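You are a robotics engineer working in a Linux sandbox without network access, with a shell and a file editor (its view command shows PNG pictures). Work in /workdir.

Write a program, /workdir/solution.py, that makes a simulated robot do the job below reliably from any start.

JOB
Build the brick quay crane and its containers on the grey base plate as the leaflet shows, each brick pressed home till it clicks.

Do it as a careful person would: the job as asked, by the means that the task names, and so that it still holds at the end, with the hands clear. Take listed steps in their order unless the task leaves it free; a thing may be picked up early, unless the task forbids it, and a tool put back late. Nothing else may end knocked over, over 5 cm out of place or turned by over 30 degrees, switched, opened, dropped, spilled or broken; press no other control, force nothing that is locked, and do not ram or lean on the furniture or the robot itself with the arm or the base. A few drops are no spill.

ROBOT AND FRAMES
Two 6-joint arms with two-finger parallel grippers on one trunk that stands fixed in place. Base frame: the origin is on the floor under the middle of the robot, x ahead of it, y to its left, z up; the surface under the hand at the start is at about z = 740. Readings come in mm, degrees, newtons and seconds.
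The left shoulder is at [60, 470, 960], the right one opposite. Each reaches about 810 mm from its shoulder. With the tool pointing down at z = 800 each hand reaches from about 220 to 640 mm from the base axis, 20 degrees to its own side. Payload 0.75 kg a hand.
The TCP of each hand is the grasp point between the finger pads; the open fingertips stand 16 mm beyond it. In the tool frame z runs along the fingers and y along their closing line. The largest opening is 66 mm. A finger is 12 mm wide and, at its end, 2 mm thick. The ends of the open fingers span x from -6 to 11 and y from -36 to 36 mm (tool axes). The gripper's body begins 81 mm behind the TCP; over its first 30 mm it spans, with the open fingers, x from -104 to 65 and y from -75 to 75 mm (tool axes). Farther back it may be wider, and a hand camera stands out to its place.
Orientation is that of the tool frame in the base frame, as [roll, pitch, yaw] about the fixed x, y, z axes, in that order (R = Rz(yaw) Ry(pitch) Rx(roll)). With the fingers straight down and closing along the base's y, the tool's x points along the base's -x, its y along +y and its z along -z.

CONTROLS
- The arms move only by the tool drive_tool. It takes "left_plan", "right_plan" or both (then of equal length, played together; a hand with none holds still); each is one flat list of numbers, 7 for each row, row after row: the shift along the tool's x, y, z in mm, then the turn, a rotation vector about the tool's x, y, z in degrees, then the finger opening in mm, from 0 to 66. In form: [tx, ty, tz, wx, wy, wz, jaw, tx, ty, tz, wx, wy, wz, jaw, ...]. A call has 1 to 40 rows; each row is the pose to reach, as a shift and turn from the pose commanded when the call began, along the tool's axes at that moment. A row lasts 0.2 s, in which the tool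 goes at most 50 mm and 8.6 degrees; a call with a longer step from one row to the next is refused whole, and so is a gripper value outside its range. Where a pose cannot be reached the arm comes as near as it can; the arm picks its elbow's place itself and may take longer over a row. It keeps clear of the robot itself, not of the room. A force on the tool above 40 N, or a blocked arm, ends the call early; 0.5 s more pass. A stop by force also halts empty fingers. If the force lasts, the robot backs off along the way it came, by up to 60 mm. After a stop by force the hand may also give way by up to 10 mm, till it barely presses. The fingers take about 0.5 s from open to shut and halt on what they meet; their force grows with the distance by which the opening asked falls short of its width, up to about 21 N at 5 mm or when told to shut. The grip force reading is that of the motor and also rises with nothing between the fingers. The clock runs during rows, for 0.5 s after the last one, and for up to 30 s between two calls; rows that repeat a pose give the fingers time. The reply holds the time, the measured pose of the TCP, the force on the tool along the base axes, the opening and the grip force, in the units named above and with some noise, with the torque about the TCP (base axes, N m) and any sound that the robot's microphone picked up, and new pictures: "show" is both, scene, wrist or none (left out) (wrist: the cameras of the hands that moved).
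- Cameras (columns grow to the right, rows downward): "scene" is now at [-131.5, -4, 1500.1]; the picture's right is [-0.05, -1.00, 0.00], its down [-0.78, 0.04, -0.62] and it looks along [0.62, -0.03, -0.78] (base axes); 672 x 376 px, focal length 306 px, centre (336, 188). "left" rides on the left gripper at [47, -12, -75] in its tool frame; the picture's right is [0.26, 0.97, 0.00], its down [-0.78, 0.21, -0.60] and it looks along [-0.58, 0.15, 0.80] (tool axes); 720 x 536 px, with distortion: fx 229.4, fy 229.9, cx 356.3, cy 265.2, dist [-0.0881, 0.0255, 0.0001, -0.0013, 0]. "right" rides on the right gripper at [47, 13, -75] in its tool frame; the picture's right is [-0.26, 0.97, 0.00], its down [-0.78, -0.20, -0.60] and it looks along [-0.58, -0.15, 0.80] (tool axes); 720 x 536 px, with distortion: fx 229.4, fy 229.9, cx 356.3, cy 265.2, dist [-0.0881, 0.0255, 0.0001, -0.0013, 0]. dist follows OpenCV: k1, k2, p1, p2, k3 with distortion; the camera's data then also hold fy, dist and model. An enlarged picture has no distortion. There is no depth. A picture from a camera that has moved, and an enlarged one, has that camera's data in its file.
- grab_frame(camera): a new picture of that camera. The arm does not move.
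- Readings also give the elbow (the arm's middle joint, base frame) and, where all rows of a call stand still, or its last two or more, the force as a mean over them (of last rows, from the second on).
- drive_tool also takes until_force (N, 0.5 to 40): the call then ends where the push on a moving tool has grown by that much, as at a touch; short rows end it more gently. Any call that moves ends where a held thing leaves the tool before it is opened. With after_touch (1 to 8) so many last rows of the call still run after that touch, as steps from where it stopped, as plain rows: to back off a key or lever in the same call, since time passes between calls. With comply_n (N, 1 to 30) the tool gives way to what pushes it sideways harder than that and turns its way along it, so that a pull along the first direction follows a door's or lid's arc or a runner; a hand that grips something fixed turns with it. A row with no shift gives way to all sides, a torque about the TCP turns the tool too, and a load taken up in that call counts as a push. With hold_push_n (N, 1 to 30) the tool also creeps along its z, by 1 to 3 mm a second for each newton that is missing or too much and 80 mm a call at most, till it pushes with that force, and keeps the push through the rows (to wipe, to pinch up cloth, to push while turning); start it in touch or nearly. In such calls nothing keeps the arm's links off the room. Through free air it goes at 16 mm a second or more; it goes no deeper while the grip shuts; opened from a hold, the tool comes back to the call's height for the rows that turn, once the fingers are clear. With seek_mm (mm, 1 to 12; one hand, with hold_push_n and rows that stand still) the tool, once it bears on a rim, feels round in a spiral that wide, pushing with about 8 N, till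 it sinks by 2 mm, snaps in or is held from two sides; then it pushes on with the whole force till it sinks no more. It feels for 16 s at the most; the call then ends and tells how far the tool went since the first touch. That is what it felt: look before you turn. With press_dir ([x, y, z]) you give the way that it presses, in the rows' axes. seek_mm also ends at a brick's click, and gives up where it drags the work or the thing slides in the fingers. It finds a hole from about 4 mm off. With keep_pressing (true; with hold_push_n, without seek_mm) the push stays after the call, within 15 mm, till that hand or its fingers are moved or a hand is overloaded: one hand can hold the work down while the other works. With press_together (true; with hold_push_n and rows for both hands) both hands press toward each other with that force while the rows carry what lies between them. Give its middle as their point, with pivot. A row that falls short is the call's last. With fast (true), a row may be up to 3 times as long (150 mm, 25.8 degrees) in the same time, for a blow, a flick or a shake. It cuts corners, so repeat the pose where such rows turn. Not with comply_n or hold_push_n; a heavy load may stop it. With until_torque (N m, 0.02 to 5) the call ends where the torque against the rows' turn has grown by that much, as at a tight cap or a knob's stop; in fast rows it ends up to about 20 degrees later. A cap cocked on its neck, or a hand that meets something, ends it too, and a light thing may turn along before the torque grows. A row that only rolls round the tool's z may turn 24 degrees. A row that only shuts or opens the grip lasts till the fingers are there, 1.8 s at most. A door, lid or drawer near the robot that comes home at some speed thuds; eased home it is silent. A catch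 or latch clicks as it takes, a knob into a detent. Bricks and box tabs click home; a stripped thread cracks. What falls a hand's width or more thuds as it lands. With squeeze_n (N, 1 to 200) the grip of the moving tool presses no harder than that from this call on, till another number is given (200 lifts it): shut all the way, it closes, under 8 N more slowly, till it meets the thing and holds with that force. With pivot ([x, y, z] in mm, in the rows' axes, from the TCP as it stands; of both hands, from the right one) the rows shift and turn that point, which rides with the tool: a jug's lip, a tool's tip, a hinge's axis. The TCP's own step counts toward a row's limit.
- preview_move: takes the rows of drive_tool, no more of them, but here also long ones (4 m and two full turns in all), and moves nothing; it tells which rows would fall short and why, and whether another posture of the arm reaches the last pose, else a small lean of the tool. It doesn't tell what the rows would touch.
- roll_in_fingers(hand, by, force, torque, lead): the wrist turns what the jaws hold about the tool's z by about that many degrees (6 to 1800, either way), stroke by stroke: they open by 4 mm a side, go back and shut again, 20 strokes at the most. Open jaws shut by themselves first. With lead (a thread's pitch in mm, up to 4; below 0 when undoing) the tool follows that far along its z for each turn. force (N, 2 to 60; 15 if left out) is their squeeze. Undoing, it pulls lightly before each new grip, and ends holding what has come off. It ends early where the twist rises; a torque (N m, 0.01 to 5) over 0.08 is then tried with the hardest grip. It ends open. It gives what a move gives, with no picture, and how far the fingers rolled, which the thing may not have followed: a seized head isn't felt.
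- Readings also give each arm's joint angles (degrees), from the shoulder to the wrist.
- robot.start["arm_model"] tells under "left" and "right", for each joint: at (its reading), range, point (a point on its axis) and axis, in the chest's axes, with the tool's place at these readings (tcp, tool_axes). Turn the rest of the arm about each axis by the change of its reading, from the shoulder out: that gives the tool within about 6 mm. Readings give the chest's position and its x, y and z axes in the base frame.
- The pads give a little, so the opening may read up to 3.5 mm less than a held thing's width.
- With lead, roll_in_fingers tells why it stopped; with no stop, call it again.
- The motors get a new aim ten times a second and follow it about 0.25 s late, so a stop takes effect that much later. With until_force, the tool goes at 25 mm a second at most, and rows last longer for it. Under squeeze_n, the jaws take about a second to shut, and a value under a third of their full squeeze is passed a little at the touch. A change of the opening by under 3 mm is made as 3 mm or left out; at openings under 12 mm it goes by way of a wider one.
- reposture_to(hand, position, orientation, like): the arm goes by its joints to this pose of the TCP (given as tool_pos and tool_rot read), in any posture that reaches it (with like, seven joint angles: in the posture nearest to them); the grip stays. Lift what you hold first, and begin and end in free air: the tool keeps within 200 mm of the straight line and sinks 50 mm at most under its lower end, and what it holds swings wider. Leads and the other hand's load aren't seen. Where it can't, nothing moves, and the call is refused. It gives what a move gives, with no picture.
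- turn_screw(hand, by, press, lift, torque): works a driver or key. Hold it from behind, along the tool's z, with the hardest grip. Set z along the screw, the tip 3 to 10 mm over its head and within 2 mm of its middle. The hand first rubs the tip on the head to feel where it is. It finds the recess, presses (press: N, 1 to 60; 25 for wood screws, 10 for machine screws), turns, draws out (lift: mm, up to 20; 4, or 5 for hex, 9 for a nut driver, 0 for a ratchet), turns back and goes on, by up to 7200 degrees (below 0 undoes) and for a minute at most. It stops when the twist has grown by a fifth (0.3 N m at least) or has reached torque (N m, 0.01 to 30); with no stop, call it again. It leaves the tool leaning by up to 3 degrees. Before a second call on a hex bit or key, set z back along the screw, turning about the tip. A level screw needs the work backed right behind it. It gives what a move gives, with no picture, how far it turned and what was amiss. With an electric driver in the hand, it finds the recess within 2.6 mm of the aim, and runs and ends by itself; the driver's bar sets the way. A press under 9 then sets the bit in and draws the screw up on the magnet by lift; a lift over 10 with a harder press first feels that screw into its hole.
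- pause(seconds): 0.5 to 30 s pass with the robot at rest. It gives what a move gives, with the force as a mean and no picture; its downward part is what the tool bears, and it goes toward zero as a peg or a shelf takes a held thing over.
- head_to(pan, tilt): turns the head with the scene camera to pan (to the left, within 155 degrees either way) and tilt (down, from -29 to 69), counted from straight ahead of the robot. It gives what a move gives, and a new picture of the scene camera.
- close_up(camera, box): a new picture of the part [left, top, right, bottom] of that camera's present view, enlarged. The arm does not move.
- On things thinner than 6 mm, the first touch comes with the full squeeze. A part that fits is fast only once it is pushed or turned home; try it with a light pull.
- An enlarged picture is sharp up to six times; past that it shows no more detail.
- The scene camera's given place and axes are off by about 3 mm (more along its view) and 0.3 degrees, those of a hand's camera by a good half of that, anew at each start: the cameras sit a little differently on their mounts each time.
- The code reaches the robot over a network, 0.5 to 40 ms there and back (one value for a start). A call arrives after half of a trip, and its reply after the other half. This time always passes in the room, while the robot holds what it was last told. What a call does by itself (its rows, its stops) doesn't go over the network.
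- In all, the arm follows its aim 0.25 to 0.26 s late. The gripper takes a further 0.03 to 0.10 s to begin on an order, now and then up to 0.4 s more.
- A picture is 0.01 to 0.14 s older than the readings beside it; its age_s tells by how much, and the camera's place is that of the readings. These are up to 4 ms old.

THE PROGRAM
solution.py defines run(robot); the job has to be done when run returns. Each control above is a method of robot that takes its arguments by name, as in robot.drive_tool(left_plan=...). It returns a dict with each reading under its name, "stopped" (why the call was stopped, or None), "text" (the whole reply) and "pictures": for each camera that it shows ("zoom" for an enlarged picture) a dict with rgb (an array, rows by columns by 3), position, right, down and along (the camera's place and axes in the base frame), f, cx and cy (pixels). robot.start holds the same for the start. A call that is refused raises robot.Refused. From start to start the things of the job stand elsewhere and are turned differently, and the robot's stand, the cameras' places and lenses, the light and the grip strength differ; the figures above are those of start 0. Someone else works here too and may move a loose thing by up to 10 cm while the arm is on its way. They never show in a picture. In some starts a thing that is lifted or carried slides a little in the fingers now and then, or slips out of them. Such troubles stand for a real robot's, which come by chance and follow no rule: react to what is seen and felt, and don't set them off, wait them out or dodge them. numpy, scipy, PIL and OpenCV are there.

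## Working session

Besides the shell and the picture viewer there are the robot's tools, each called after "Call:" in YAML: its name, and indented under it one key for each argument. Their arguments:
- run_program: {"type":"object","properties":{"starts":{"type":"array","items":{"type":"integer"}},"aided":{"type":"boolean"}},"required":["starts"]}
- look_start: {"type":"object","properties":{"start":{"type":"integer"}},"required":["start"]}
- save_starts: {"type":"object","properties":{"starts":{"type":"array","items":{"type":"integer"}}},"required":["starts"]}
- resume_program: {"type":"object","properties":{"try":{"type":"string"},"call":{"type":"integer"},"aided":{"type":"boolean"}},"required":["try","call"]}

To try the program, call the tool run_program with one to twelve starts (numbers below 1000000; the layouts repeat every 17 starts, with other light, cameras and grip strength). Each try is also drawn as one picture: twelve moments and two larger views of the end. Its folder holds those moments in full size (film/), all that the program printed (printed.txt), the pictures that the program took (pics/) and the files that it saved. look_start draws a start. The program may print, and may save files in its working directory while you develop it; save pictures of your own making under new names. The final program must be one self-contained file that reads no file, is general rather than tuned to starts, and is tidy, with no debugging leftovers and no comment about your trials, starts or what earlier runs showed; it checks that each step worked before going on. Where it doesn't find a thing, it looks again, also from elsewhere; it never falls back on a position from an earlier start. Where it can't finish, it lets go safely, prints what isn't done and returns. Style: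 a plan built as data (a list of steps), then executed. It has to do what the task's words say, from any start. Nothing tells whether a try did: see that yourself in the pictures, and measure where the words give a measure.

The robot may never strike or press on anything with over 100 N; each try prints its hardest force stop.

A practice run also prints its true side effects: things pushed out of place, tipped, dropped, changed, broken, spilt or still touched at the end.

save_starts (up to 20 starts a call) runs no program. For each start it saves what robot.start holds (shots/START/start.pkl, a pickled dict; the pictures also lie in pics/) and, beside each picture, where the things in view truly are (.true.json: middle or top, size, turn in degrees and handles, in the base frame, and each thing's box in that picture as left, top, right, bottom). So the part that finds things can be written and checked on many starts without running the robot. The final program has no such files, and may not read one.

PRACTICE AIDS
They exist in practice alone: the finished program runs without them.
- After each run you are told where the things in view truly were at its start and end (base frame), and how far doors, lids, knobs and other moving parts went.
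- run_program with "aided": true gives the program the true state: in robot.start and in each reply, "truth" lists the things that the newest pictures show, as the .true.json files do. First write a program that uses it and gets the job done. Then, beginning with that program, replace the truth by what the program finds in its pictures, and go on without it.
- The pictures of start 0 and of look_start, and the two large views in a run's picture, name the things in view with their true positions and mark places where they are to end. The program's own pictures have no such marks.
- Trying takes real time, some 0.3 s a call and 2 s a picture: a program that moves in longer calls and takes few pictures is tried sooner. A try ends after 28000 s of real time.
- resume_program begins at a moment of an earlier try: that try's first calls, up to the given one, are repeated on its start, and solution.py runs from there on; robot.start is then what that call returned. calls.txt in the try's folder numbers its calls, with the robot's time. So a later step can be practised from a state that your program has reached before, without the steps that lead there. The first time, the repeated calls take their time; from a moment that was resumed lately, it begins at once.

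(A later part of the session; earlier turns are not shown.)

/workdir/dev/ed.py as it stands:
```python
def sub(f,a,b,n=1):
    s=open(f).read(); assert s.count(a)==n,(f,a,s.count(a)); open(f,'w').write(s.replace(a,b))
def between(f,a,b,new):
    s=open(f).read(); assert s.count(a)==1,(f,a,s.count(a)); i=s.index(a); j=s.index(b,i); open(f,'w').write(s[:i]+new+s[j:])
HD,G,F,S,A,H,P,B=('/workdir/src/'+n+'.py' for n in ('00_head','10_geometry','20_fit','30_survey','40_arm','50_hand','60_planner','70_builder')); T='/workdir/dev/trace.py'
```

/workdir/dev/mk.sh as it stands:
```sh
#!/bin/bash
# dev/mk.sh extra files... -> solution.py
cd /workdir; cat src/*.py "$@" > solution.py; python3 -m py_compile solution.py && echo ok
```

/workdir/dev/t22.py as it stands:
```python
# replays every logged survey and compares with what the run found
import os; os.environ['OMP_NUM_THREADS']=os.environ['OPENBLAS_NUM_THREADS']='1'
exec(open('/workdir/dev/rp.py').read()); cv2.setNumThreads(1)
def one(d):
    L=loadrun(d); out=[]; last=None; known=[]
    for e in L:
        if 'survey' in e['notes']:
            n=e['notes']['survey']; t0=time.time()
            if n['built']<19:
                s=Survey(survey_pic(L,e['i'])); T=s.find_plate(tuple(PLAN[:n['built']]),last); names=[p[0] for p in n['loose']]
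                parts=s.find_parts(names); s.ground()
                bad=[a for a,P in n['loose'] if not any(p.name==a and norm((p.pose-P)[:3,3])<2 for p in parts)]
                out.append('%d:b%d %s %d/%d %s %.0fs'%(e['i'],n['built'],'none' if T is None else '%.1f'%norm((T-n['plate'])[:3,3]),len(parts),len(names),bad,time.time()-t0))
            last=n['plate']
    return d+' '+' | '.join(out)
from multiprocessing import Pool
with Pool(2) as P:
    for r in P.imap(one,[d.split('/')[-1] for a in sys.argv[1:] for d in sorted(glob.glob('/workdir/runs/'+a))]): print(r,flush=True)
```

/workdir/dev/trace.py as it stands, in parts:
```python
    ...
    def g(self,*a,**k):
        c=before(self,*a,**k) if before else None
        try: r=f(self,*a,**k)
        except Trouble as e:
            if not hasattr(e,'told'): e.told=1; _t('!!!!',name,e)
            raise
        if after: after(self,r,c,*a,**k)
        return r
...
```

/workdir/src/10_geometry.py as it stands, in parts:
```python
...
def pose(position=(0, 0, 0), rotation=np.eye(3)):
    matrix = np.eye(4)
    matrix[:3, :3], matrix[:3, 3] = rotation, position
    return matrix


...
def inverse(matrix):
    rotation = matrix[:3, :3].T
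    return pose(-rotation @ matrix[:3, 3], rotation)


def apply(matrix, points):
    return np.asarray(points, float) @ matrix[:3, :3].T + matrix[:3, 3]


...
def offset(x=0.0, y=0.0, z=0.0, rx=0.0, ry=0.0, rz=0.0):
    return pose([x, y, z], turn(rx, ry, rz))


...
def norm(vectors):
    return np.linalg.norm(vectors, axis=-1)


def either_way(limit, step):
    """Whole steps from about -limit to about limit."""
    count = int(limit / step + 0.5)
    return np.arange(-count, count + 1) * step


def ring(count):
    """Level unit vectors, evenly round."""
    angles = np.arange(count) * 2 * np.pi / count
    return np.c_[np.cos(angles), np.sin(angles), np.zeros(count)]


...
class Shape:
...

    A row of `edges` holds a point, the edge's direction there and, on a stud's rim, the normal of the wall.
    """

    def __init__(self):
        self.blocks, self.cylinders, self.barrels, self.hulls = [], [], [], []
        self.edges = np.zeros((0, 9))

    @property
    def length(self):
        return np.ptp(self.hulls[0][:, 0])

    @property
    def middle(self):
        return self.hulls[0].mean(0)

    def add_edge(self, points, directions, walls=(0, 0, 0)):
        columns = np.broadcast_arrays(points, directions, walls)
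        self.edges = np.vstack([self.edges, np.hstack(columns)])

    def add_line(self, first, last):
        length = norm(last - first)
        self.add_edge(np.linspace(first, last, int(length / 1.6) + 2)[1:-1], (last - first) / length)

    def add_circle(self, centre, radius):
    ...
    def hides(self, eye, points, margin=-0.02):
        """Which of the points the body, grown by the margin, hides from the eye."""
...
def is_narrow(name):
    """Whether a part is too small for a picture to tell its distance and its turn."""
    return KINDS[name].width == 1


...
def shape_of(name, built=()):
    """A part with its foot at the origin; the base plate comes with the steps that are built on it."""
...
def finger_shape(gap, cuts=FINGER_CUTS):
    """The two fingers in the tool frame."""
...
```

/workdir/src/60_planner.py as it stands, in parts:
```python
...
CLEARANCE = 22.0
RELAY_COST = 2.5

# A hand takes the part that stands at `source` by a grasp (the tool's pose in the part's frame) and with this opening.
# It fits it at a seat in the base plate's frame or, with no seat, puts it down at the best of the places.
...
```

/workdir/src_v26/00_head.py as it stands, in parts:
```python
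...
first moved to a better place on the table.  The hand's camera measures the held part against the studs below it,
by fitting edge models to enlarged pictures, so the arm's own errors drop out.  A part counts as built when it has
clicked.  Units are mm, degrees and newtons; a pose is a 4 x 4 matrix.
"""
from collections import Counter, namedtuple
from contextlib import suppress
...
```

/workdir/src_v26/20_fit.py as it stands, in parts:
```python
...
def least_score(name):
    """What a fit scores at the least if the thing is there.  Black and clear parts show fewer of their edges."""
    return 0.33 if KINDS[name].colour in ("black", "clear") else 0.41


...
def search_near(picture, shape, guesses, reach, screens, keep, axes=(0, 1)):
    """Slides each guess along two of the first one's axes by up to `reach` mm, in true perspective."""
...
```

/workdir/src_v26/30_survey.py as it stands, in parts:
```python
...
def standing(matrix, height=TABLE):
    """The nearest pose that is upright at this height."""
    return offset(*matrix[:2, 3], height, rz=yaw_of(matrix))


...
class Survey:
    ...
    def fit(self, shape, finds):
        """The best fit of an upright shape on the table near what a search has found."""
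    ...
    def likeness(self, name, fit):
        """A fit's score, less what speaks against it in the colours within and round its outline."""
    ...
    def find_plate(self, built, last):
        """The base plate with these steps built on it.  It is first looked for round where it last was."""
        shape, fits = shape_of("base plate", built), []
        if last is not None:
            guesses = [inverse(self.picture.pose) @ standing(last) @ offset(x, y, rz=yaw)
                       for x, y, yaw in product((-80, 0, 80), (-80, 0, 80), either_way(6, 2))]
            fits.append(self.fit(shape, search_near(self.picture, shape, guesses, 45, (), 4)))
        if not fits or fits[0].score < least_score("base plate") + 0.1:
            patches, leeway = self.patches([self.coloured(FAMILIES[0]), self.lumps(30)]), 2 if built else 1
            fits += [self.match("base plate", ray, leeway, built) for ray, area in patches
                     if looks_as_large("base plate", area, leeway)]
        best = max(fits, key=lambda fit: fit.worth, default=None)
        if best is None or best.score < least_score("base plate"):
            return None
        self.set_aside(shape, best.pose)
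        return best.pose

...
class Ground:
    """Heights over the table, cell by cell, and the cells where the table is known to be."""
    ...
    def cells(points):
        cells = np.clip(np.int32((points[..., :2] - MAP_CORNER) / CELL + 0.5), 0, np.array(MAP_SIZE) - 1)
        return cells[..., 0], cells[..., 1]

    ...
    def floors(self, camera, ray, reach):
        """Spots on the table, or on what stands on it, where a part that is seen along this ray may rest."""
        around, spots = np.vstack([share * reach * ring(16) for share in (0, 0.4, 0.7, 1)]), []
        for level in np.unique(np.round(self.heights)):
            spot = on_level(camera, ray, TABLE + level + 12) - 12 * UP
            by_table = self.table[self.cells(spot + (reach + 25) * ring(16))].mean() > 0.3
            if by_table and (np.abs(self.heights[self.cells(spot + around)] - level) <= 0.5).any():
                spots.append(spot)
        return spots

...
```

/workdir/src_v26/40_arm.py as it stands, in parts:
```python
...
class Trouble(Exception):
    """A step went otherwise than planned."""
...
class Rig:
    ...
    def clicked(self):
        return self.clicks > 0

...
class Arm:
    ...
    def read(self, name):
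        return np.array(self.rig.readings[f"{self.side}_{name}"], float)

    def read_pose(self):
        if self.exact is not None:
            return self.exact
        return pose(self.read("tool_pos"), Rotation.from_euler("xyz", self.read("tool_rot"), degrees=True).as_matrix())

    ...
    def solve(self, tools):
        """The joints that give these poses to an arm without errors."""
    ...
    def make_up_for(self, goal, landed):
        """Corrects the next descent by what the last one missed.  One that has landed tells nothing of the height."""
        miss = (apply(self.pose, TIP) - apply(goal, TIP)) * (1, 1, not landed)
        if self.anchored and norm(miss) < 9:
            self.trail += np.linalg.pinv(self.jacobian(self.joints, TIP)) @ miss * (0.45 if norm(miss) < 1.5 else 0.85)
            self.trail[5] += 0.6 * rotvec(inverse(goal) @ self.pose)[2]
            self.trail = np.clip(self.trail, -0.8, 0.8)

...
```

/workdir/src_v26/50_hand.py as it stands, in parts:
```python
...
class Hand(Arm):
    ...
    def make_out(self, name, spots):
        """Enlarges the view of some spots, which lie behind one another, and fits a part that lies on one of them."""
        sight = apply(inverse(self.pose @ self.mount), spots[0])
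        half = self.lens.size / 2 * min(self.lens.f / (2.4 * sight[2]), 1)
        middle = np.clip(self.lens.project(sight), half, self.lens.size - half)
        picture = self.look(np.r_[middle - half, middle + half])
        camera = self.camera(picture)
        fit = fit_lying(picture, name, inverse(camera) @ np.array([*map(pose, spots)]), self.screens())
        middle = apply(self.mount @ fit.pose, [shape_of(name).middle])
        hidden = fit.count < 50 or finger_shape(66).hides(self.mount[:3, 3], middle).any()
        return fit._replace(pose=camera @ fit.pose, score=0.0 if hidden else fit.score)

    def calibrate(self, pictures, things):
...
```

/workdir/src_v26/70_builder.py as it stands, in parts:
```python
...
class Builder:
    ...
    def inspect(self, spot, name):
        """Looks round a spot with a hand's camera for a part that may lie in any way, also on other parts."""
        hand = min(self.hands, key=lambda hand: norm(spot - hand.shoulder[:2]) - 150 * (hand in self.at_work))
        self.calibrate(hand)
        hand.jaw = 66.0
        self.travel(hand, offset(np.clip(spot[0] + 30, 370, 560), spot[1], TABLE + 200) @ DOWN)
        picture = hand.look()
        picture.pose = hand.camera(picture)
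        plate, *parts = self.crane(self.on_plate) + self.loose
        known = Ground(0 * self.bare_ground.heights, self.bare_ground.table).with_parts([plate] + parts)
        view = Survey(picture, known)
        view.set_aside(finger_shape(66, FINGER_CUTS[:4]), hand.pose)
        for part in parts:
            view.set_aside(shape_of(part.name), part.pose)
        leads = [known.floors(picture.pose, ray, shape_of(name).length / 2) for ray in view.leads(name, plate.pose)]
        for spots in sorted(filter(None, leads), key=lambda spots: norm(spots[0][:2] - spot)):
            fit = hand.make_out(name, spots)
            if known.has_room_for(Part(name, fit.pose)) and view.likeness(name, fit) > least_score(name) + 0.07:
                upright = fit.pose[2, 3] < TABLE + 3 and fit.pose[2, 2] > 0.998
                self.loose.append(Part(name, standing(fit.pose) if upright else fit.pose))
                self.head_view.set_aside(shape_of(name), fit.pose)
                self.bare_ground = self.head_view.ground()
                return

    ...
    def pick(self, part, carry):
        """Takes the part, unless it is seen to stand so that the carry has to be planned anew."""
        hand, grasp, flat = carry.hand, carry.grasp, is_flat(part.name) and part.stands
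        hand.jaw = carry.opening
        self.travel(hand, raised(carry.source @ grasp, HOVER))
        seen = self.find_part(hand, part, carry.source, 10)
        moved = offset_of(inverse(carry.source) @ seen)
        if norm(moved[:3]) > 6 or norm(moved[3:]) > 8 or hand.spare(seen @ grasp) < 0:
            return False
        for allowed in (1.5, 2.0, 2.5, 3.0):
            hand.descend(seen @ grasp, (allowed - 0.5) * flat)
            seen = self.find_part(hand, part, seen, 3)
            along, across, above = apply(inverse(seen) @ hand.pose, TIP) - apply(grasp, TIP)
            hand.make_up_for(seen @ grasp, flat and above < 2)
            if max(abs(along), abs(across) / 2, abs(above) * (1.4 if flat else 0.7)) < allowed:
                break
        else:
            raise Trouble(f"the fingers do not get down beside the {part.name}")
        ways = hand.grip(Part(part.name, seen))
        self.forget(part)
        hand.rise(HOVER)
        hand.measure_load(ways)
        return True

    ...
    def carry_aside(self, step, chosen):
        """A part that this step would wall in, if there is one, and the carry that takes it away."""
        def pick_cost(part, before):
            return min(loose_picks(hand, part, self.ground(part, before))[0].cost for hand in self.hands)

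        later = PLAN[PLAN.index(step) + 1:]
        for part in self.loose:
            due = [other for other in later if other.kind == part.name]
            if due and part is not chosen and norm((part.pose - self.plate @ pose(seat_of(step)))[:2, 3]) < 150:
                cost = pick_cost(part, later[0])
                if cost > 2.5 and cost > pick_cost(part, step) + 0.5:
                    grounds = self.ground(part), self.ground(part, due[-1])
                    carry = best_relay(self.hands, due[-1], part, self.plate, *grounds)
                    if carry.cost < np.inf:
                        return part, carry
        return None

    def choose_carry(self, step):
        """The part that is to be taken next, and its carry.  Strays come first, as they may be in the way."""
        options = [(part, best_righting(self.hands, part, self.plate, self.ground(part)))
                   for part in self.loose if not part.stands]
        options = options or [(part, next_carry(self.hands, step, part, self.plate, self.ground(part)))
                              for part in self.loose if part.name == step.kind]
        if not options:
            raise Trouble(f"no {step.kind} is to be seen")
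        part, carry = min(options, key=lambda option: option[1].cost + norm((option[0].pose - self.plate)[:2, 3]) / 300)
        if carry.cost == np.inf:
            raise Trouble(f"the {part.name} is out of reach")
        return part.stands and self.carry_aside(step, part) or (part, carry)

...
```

```bash
cd /workdir && cat > /tmp/e2.py <<'EOF'
exec(open('/workdir/dev/ed.py').read())
# blocked descents
sub(A,'''    @property
    def joints(self):
        return self.solve(self.read_pose())
''','''    @property
    def rests(self):
        """Whether the tool has come down on something."""
        return self.read("wrist_force")[2] > 9

    @property
    def joints(self):
        return self.solve(self.read_pose())
''')
sub(A,"(1, 1, not landed)","(1, 1, not (landed or self.rests))")
sub(B,'''            if max(abs(along), abs(across) / 2, abs(above) * (1.4 if flat else 0.7)) < allowed:
                break
        else:
            raise Trouble(f"the fingers do not get down beside the {part.name}")
''','''            if max(abs(along), abs(across) / 2, abs(above) * (1.4 if flat else 0.7)) < allowed:
                break
            if hand.rests and above > 4:
                raise Trouble(f"something is in the hand's way to the {part.name}")
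        else:
            raise Trouble(f"the fingers do not get down beside the {part.name}")
''')
# cost cap
sub(P,"RELAY_COST = 2.5\n","RELAY_COST = 2.5\nRASH_COST = 35.0                                # a carry that costs more would knock into something\n")
sub(B,"                    if carry.cost < np.inf:\n","                    if carry.cost < RASH_COST:\n")
sub(B,'''        if carry.cost == np.inf:
            raise Trouble(f"the {part.name} is out of reach")''','''        if carry.cost > RASH_COST:
            raise Trouble(f"the {part.name} cannot be reached safely")''')
# false finds
sub(B,"view.likeness(name, fit) > least_score(name) + 0.07:","view.likeness(name, fit) > least_score(name) + 0.07:")
sub(H,'''        middle = apply(self.mount @ fit.pose, [shape_of(name).middle])
        hidden = fit.count < 50 or finger_shape(66).hides(self.mount[:3, 3], middle).any()
        return fit._replace(pose=camera @ fit.pose, score=0.0 if hidden else fit.score)
''','''        hidden = finger_shape(66).hides(self.mount[:3, 3], apply(self.mount @ fit.pose, [shape_of(name).middle])).any()
        end_on = is_narrow(name) and abs(fit.pose[:3, 2] @ fit.pose[:3, 3]) > 0.97 * norm(fit.pose[:3, 3])
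        unsure = hidden or end_on or (fit.score - 0.4) * np.sqrt(fit.count) < 2.6
        return fit._replace(pose=camera @ fit.pose, score=0.0 if unsure else fit.score)
''')
sub(S,".mean() > 0.3\n            if by_table",".mean() > 0.55\n            if by_table")
# turned plate
between(S,'''        if last is not None:
            guesses = [inverse(self.picture.pose) @ standing(last)''','''            patches, leeway =''','''        for spin in () if last is None else (6, 44):
            guesses = [inverse(self.picture.pose) @ standing(last) @ offset(x, y, rz=yaw)
                       for x, y, yaw in product((-80, 0, 80), (-80, 0, 80), either_way(spin, 2))]
            fits.append(self.fit(shape, search_near(self.picture, shape, guesses, 45, (), 4)))
            if fits[-1].score > least_score("base plate") + 0.1:
                break
        else:
''')
EOF
python3 /tmp/e2.py && python3 dev/lint.py; cat > /tmp/q3.py <<'EOF'
# by_table share at true and false finds, and at all initial part places
exec(open('/workdir/dev/rp.py').read())
for n in range(17):
    h,t,parts=pickle.load(open('/workdir/dev/ground%d.pkl'%n,'rb')); g=Ground(h,t)
    v=sorted((g.table[g.cells(p[:3,3]+(shape_of(a).length/2+25)*ring(16))].mean(),a) for a,p in parts[:-1]); print(n,[(round(a,2),b) for a,b in v[:3] if a<.9])
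for n,p,name in ((0,(514.5,438.7),'black 2x2'),(2,(322.1,384.2),'black bollard'),(2,(524.2,434.4),'black bollard'),(8,(452.3,546.1),'white 2x3')):
    h,t,parts=pickle.load(open('/workdir/dev/ground%d.pkl'%n,'rb')); g=Ground(h,t); print(n,g.table[g.cells(np.r_[p,0]+(shape_of(name).length/2+25)*ring(16))].mean())
EOF
python3 /tmp/q3.py
```

```text
blank runs [] lines 2036
0 []
1 [(np.float64(0.81), 'red 2x4'), (np.float64(0.81), 'yellow beam')]
2 []
3 [(np.float64(0.69), 'white 2x3')]
4 [(np.float64(0.69), 'yellow 2x2')]
5 []
6 []
7 []
8 []
9 [(np.float64(0.69), 'blue 2x4'), (np.float64(0.69), 'green 2x4'), (np.float64(0.81), 'red 2x4')]
10 [(np.float64(0.81), 'black 2x2'), (np.float64(0.81), 'yellow 2x2')]
11 [(np.float64(0.81), 'red 2x4')]
12 [(np.float64(0.69), 'blue 2x2')]
13 [(np.float64(0.81), 'blue 2x2'), (np.float64(0.81), 'yellow 2x2'), (np.float64(0.81), 'yellow beam')]
14 [(np.float64(0.5), 'orange lamp'), (np.float64(0.88), 'red 2x4')]
15 [(np.float64(0.69), 'black bollard'), (np.float64(0.81), 'black 2x2')]
16 []
0 0.3125
2 1.0
2 0.4375
8 0.75
```

```bash
cd /workdir && cat > /tmp/e3.py <<'EOF'
exec(open('/workdir/dev/ed.py').read())
sub(S,".mean() > 0.55\n",".mean() > 0.45\n")
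sub(HD,'''by fitting edge models to enlarged pictures, so the arm's own errors drop out.  A part counts as built when it has
clicked.  Units are mm, degrees and newtons; a pose is a 4 x 4 matrix.
''','''by fitting edge models to enlarged pictures, so the arm's own errors drop out.  A part counts as built when it has
clicked.  After any trouble all is looked at anew; a part that has fallen or toppled is searched for and stood up.
Units are mm, degrees and newtons; a pose is a 4 x 4 matrix.
''')
EOF
python3 /tmp/e3.py && python3 dev/lint.py && cp -r src src_v27 && dev/mk.sh dev/trace.py && python3 dev/t22.py '026_start101' '026_start112' | cut -c1-300
```

```text
blank runs [] lines 2037
ok
026_start101 13:b0 0.0 19/19 [] 19s | 412:b14 0.0 4/5 ['black drum'] 11s
026_start112 13:b0 0.0 19/19 [] 17s
```

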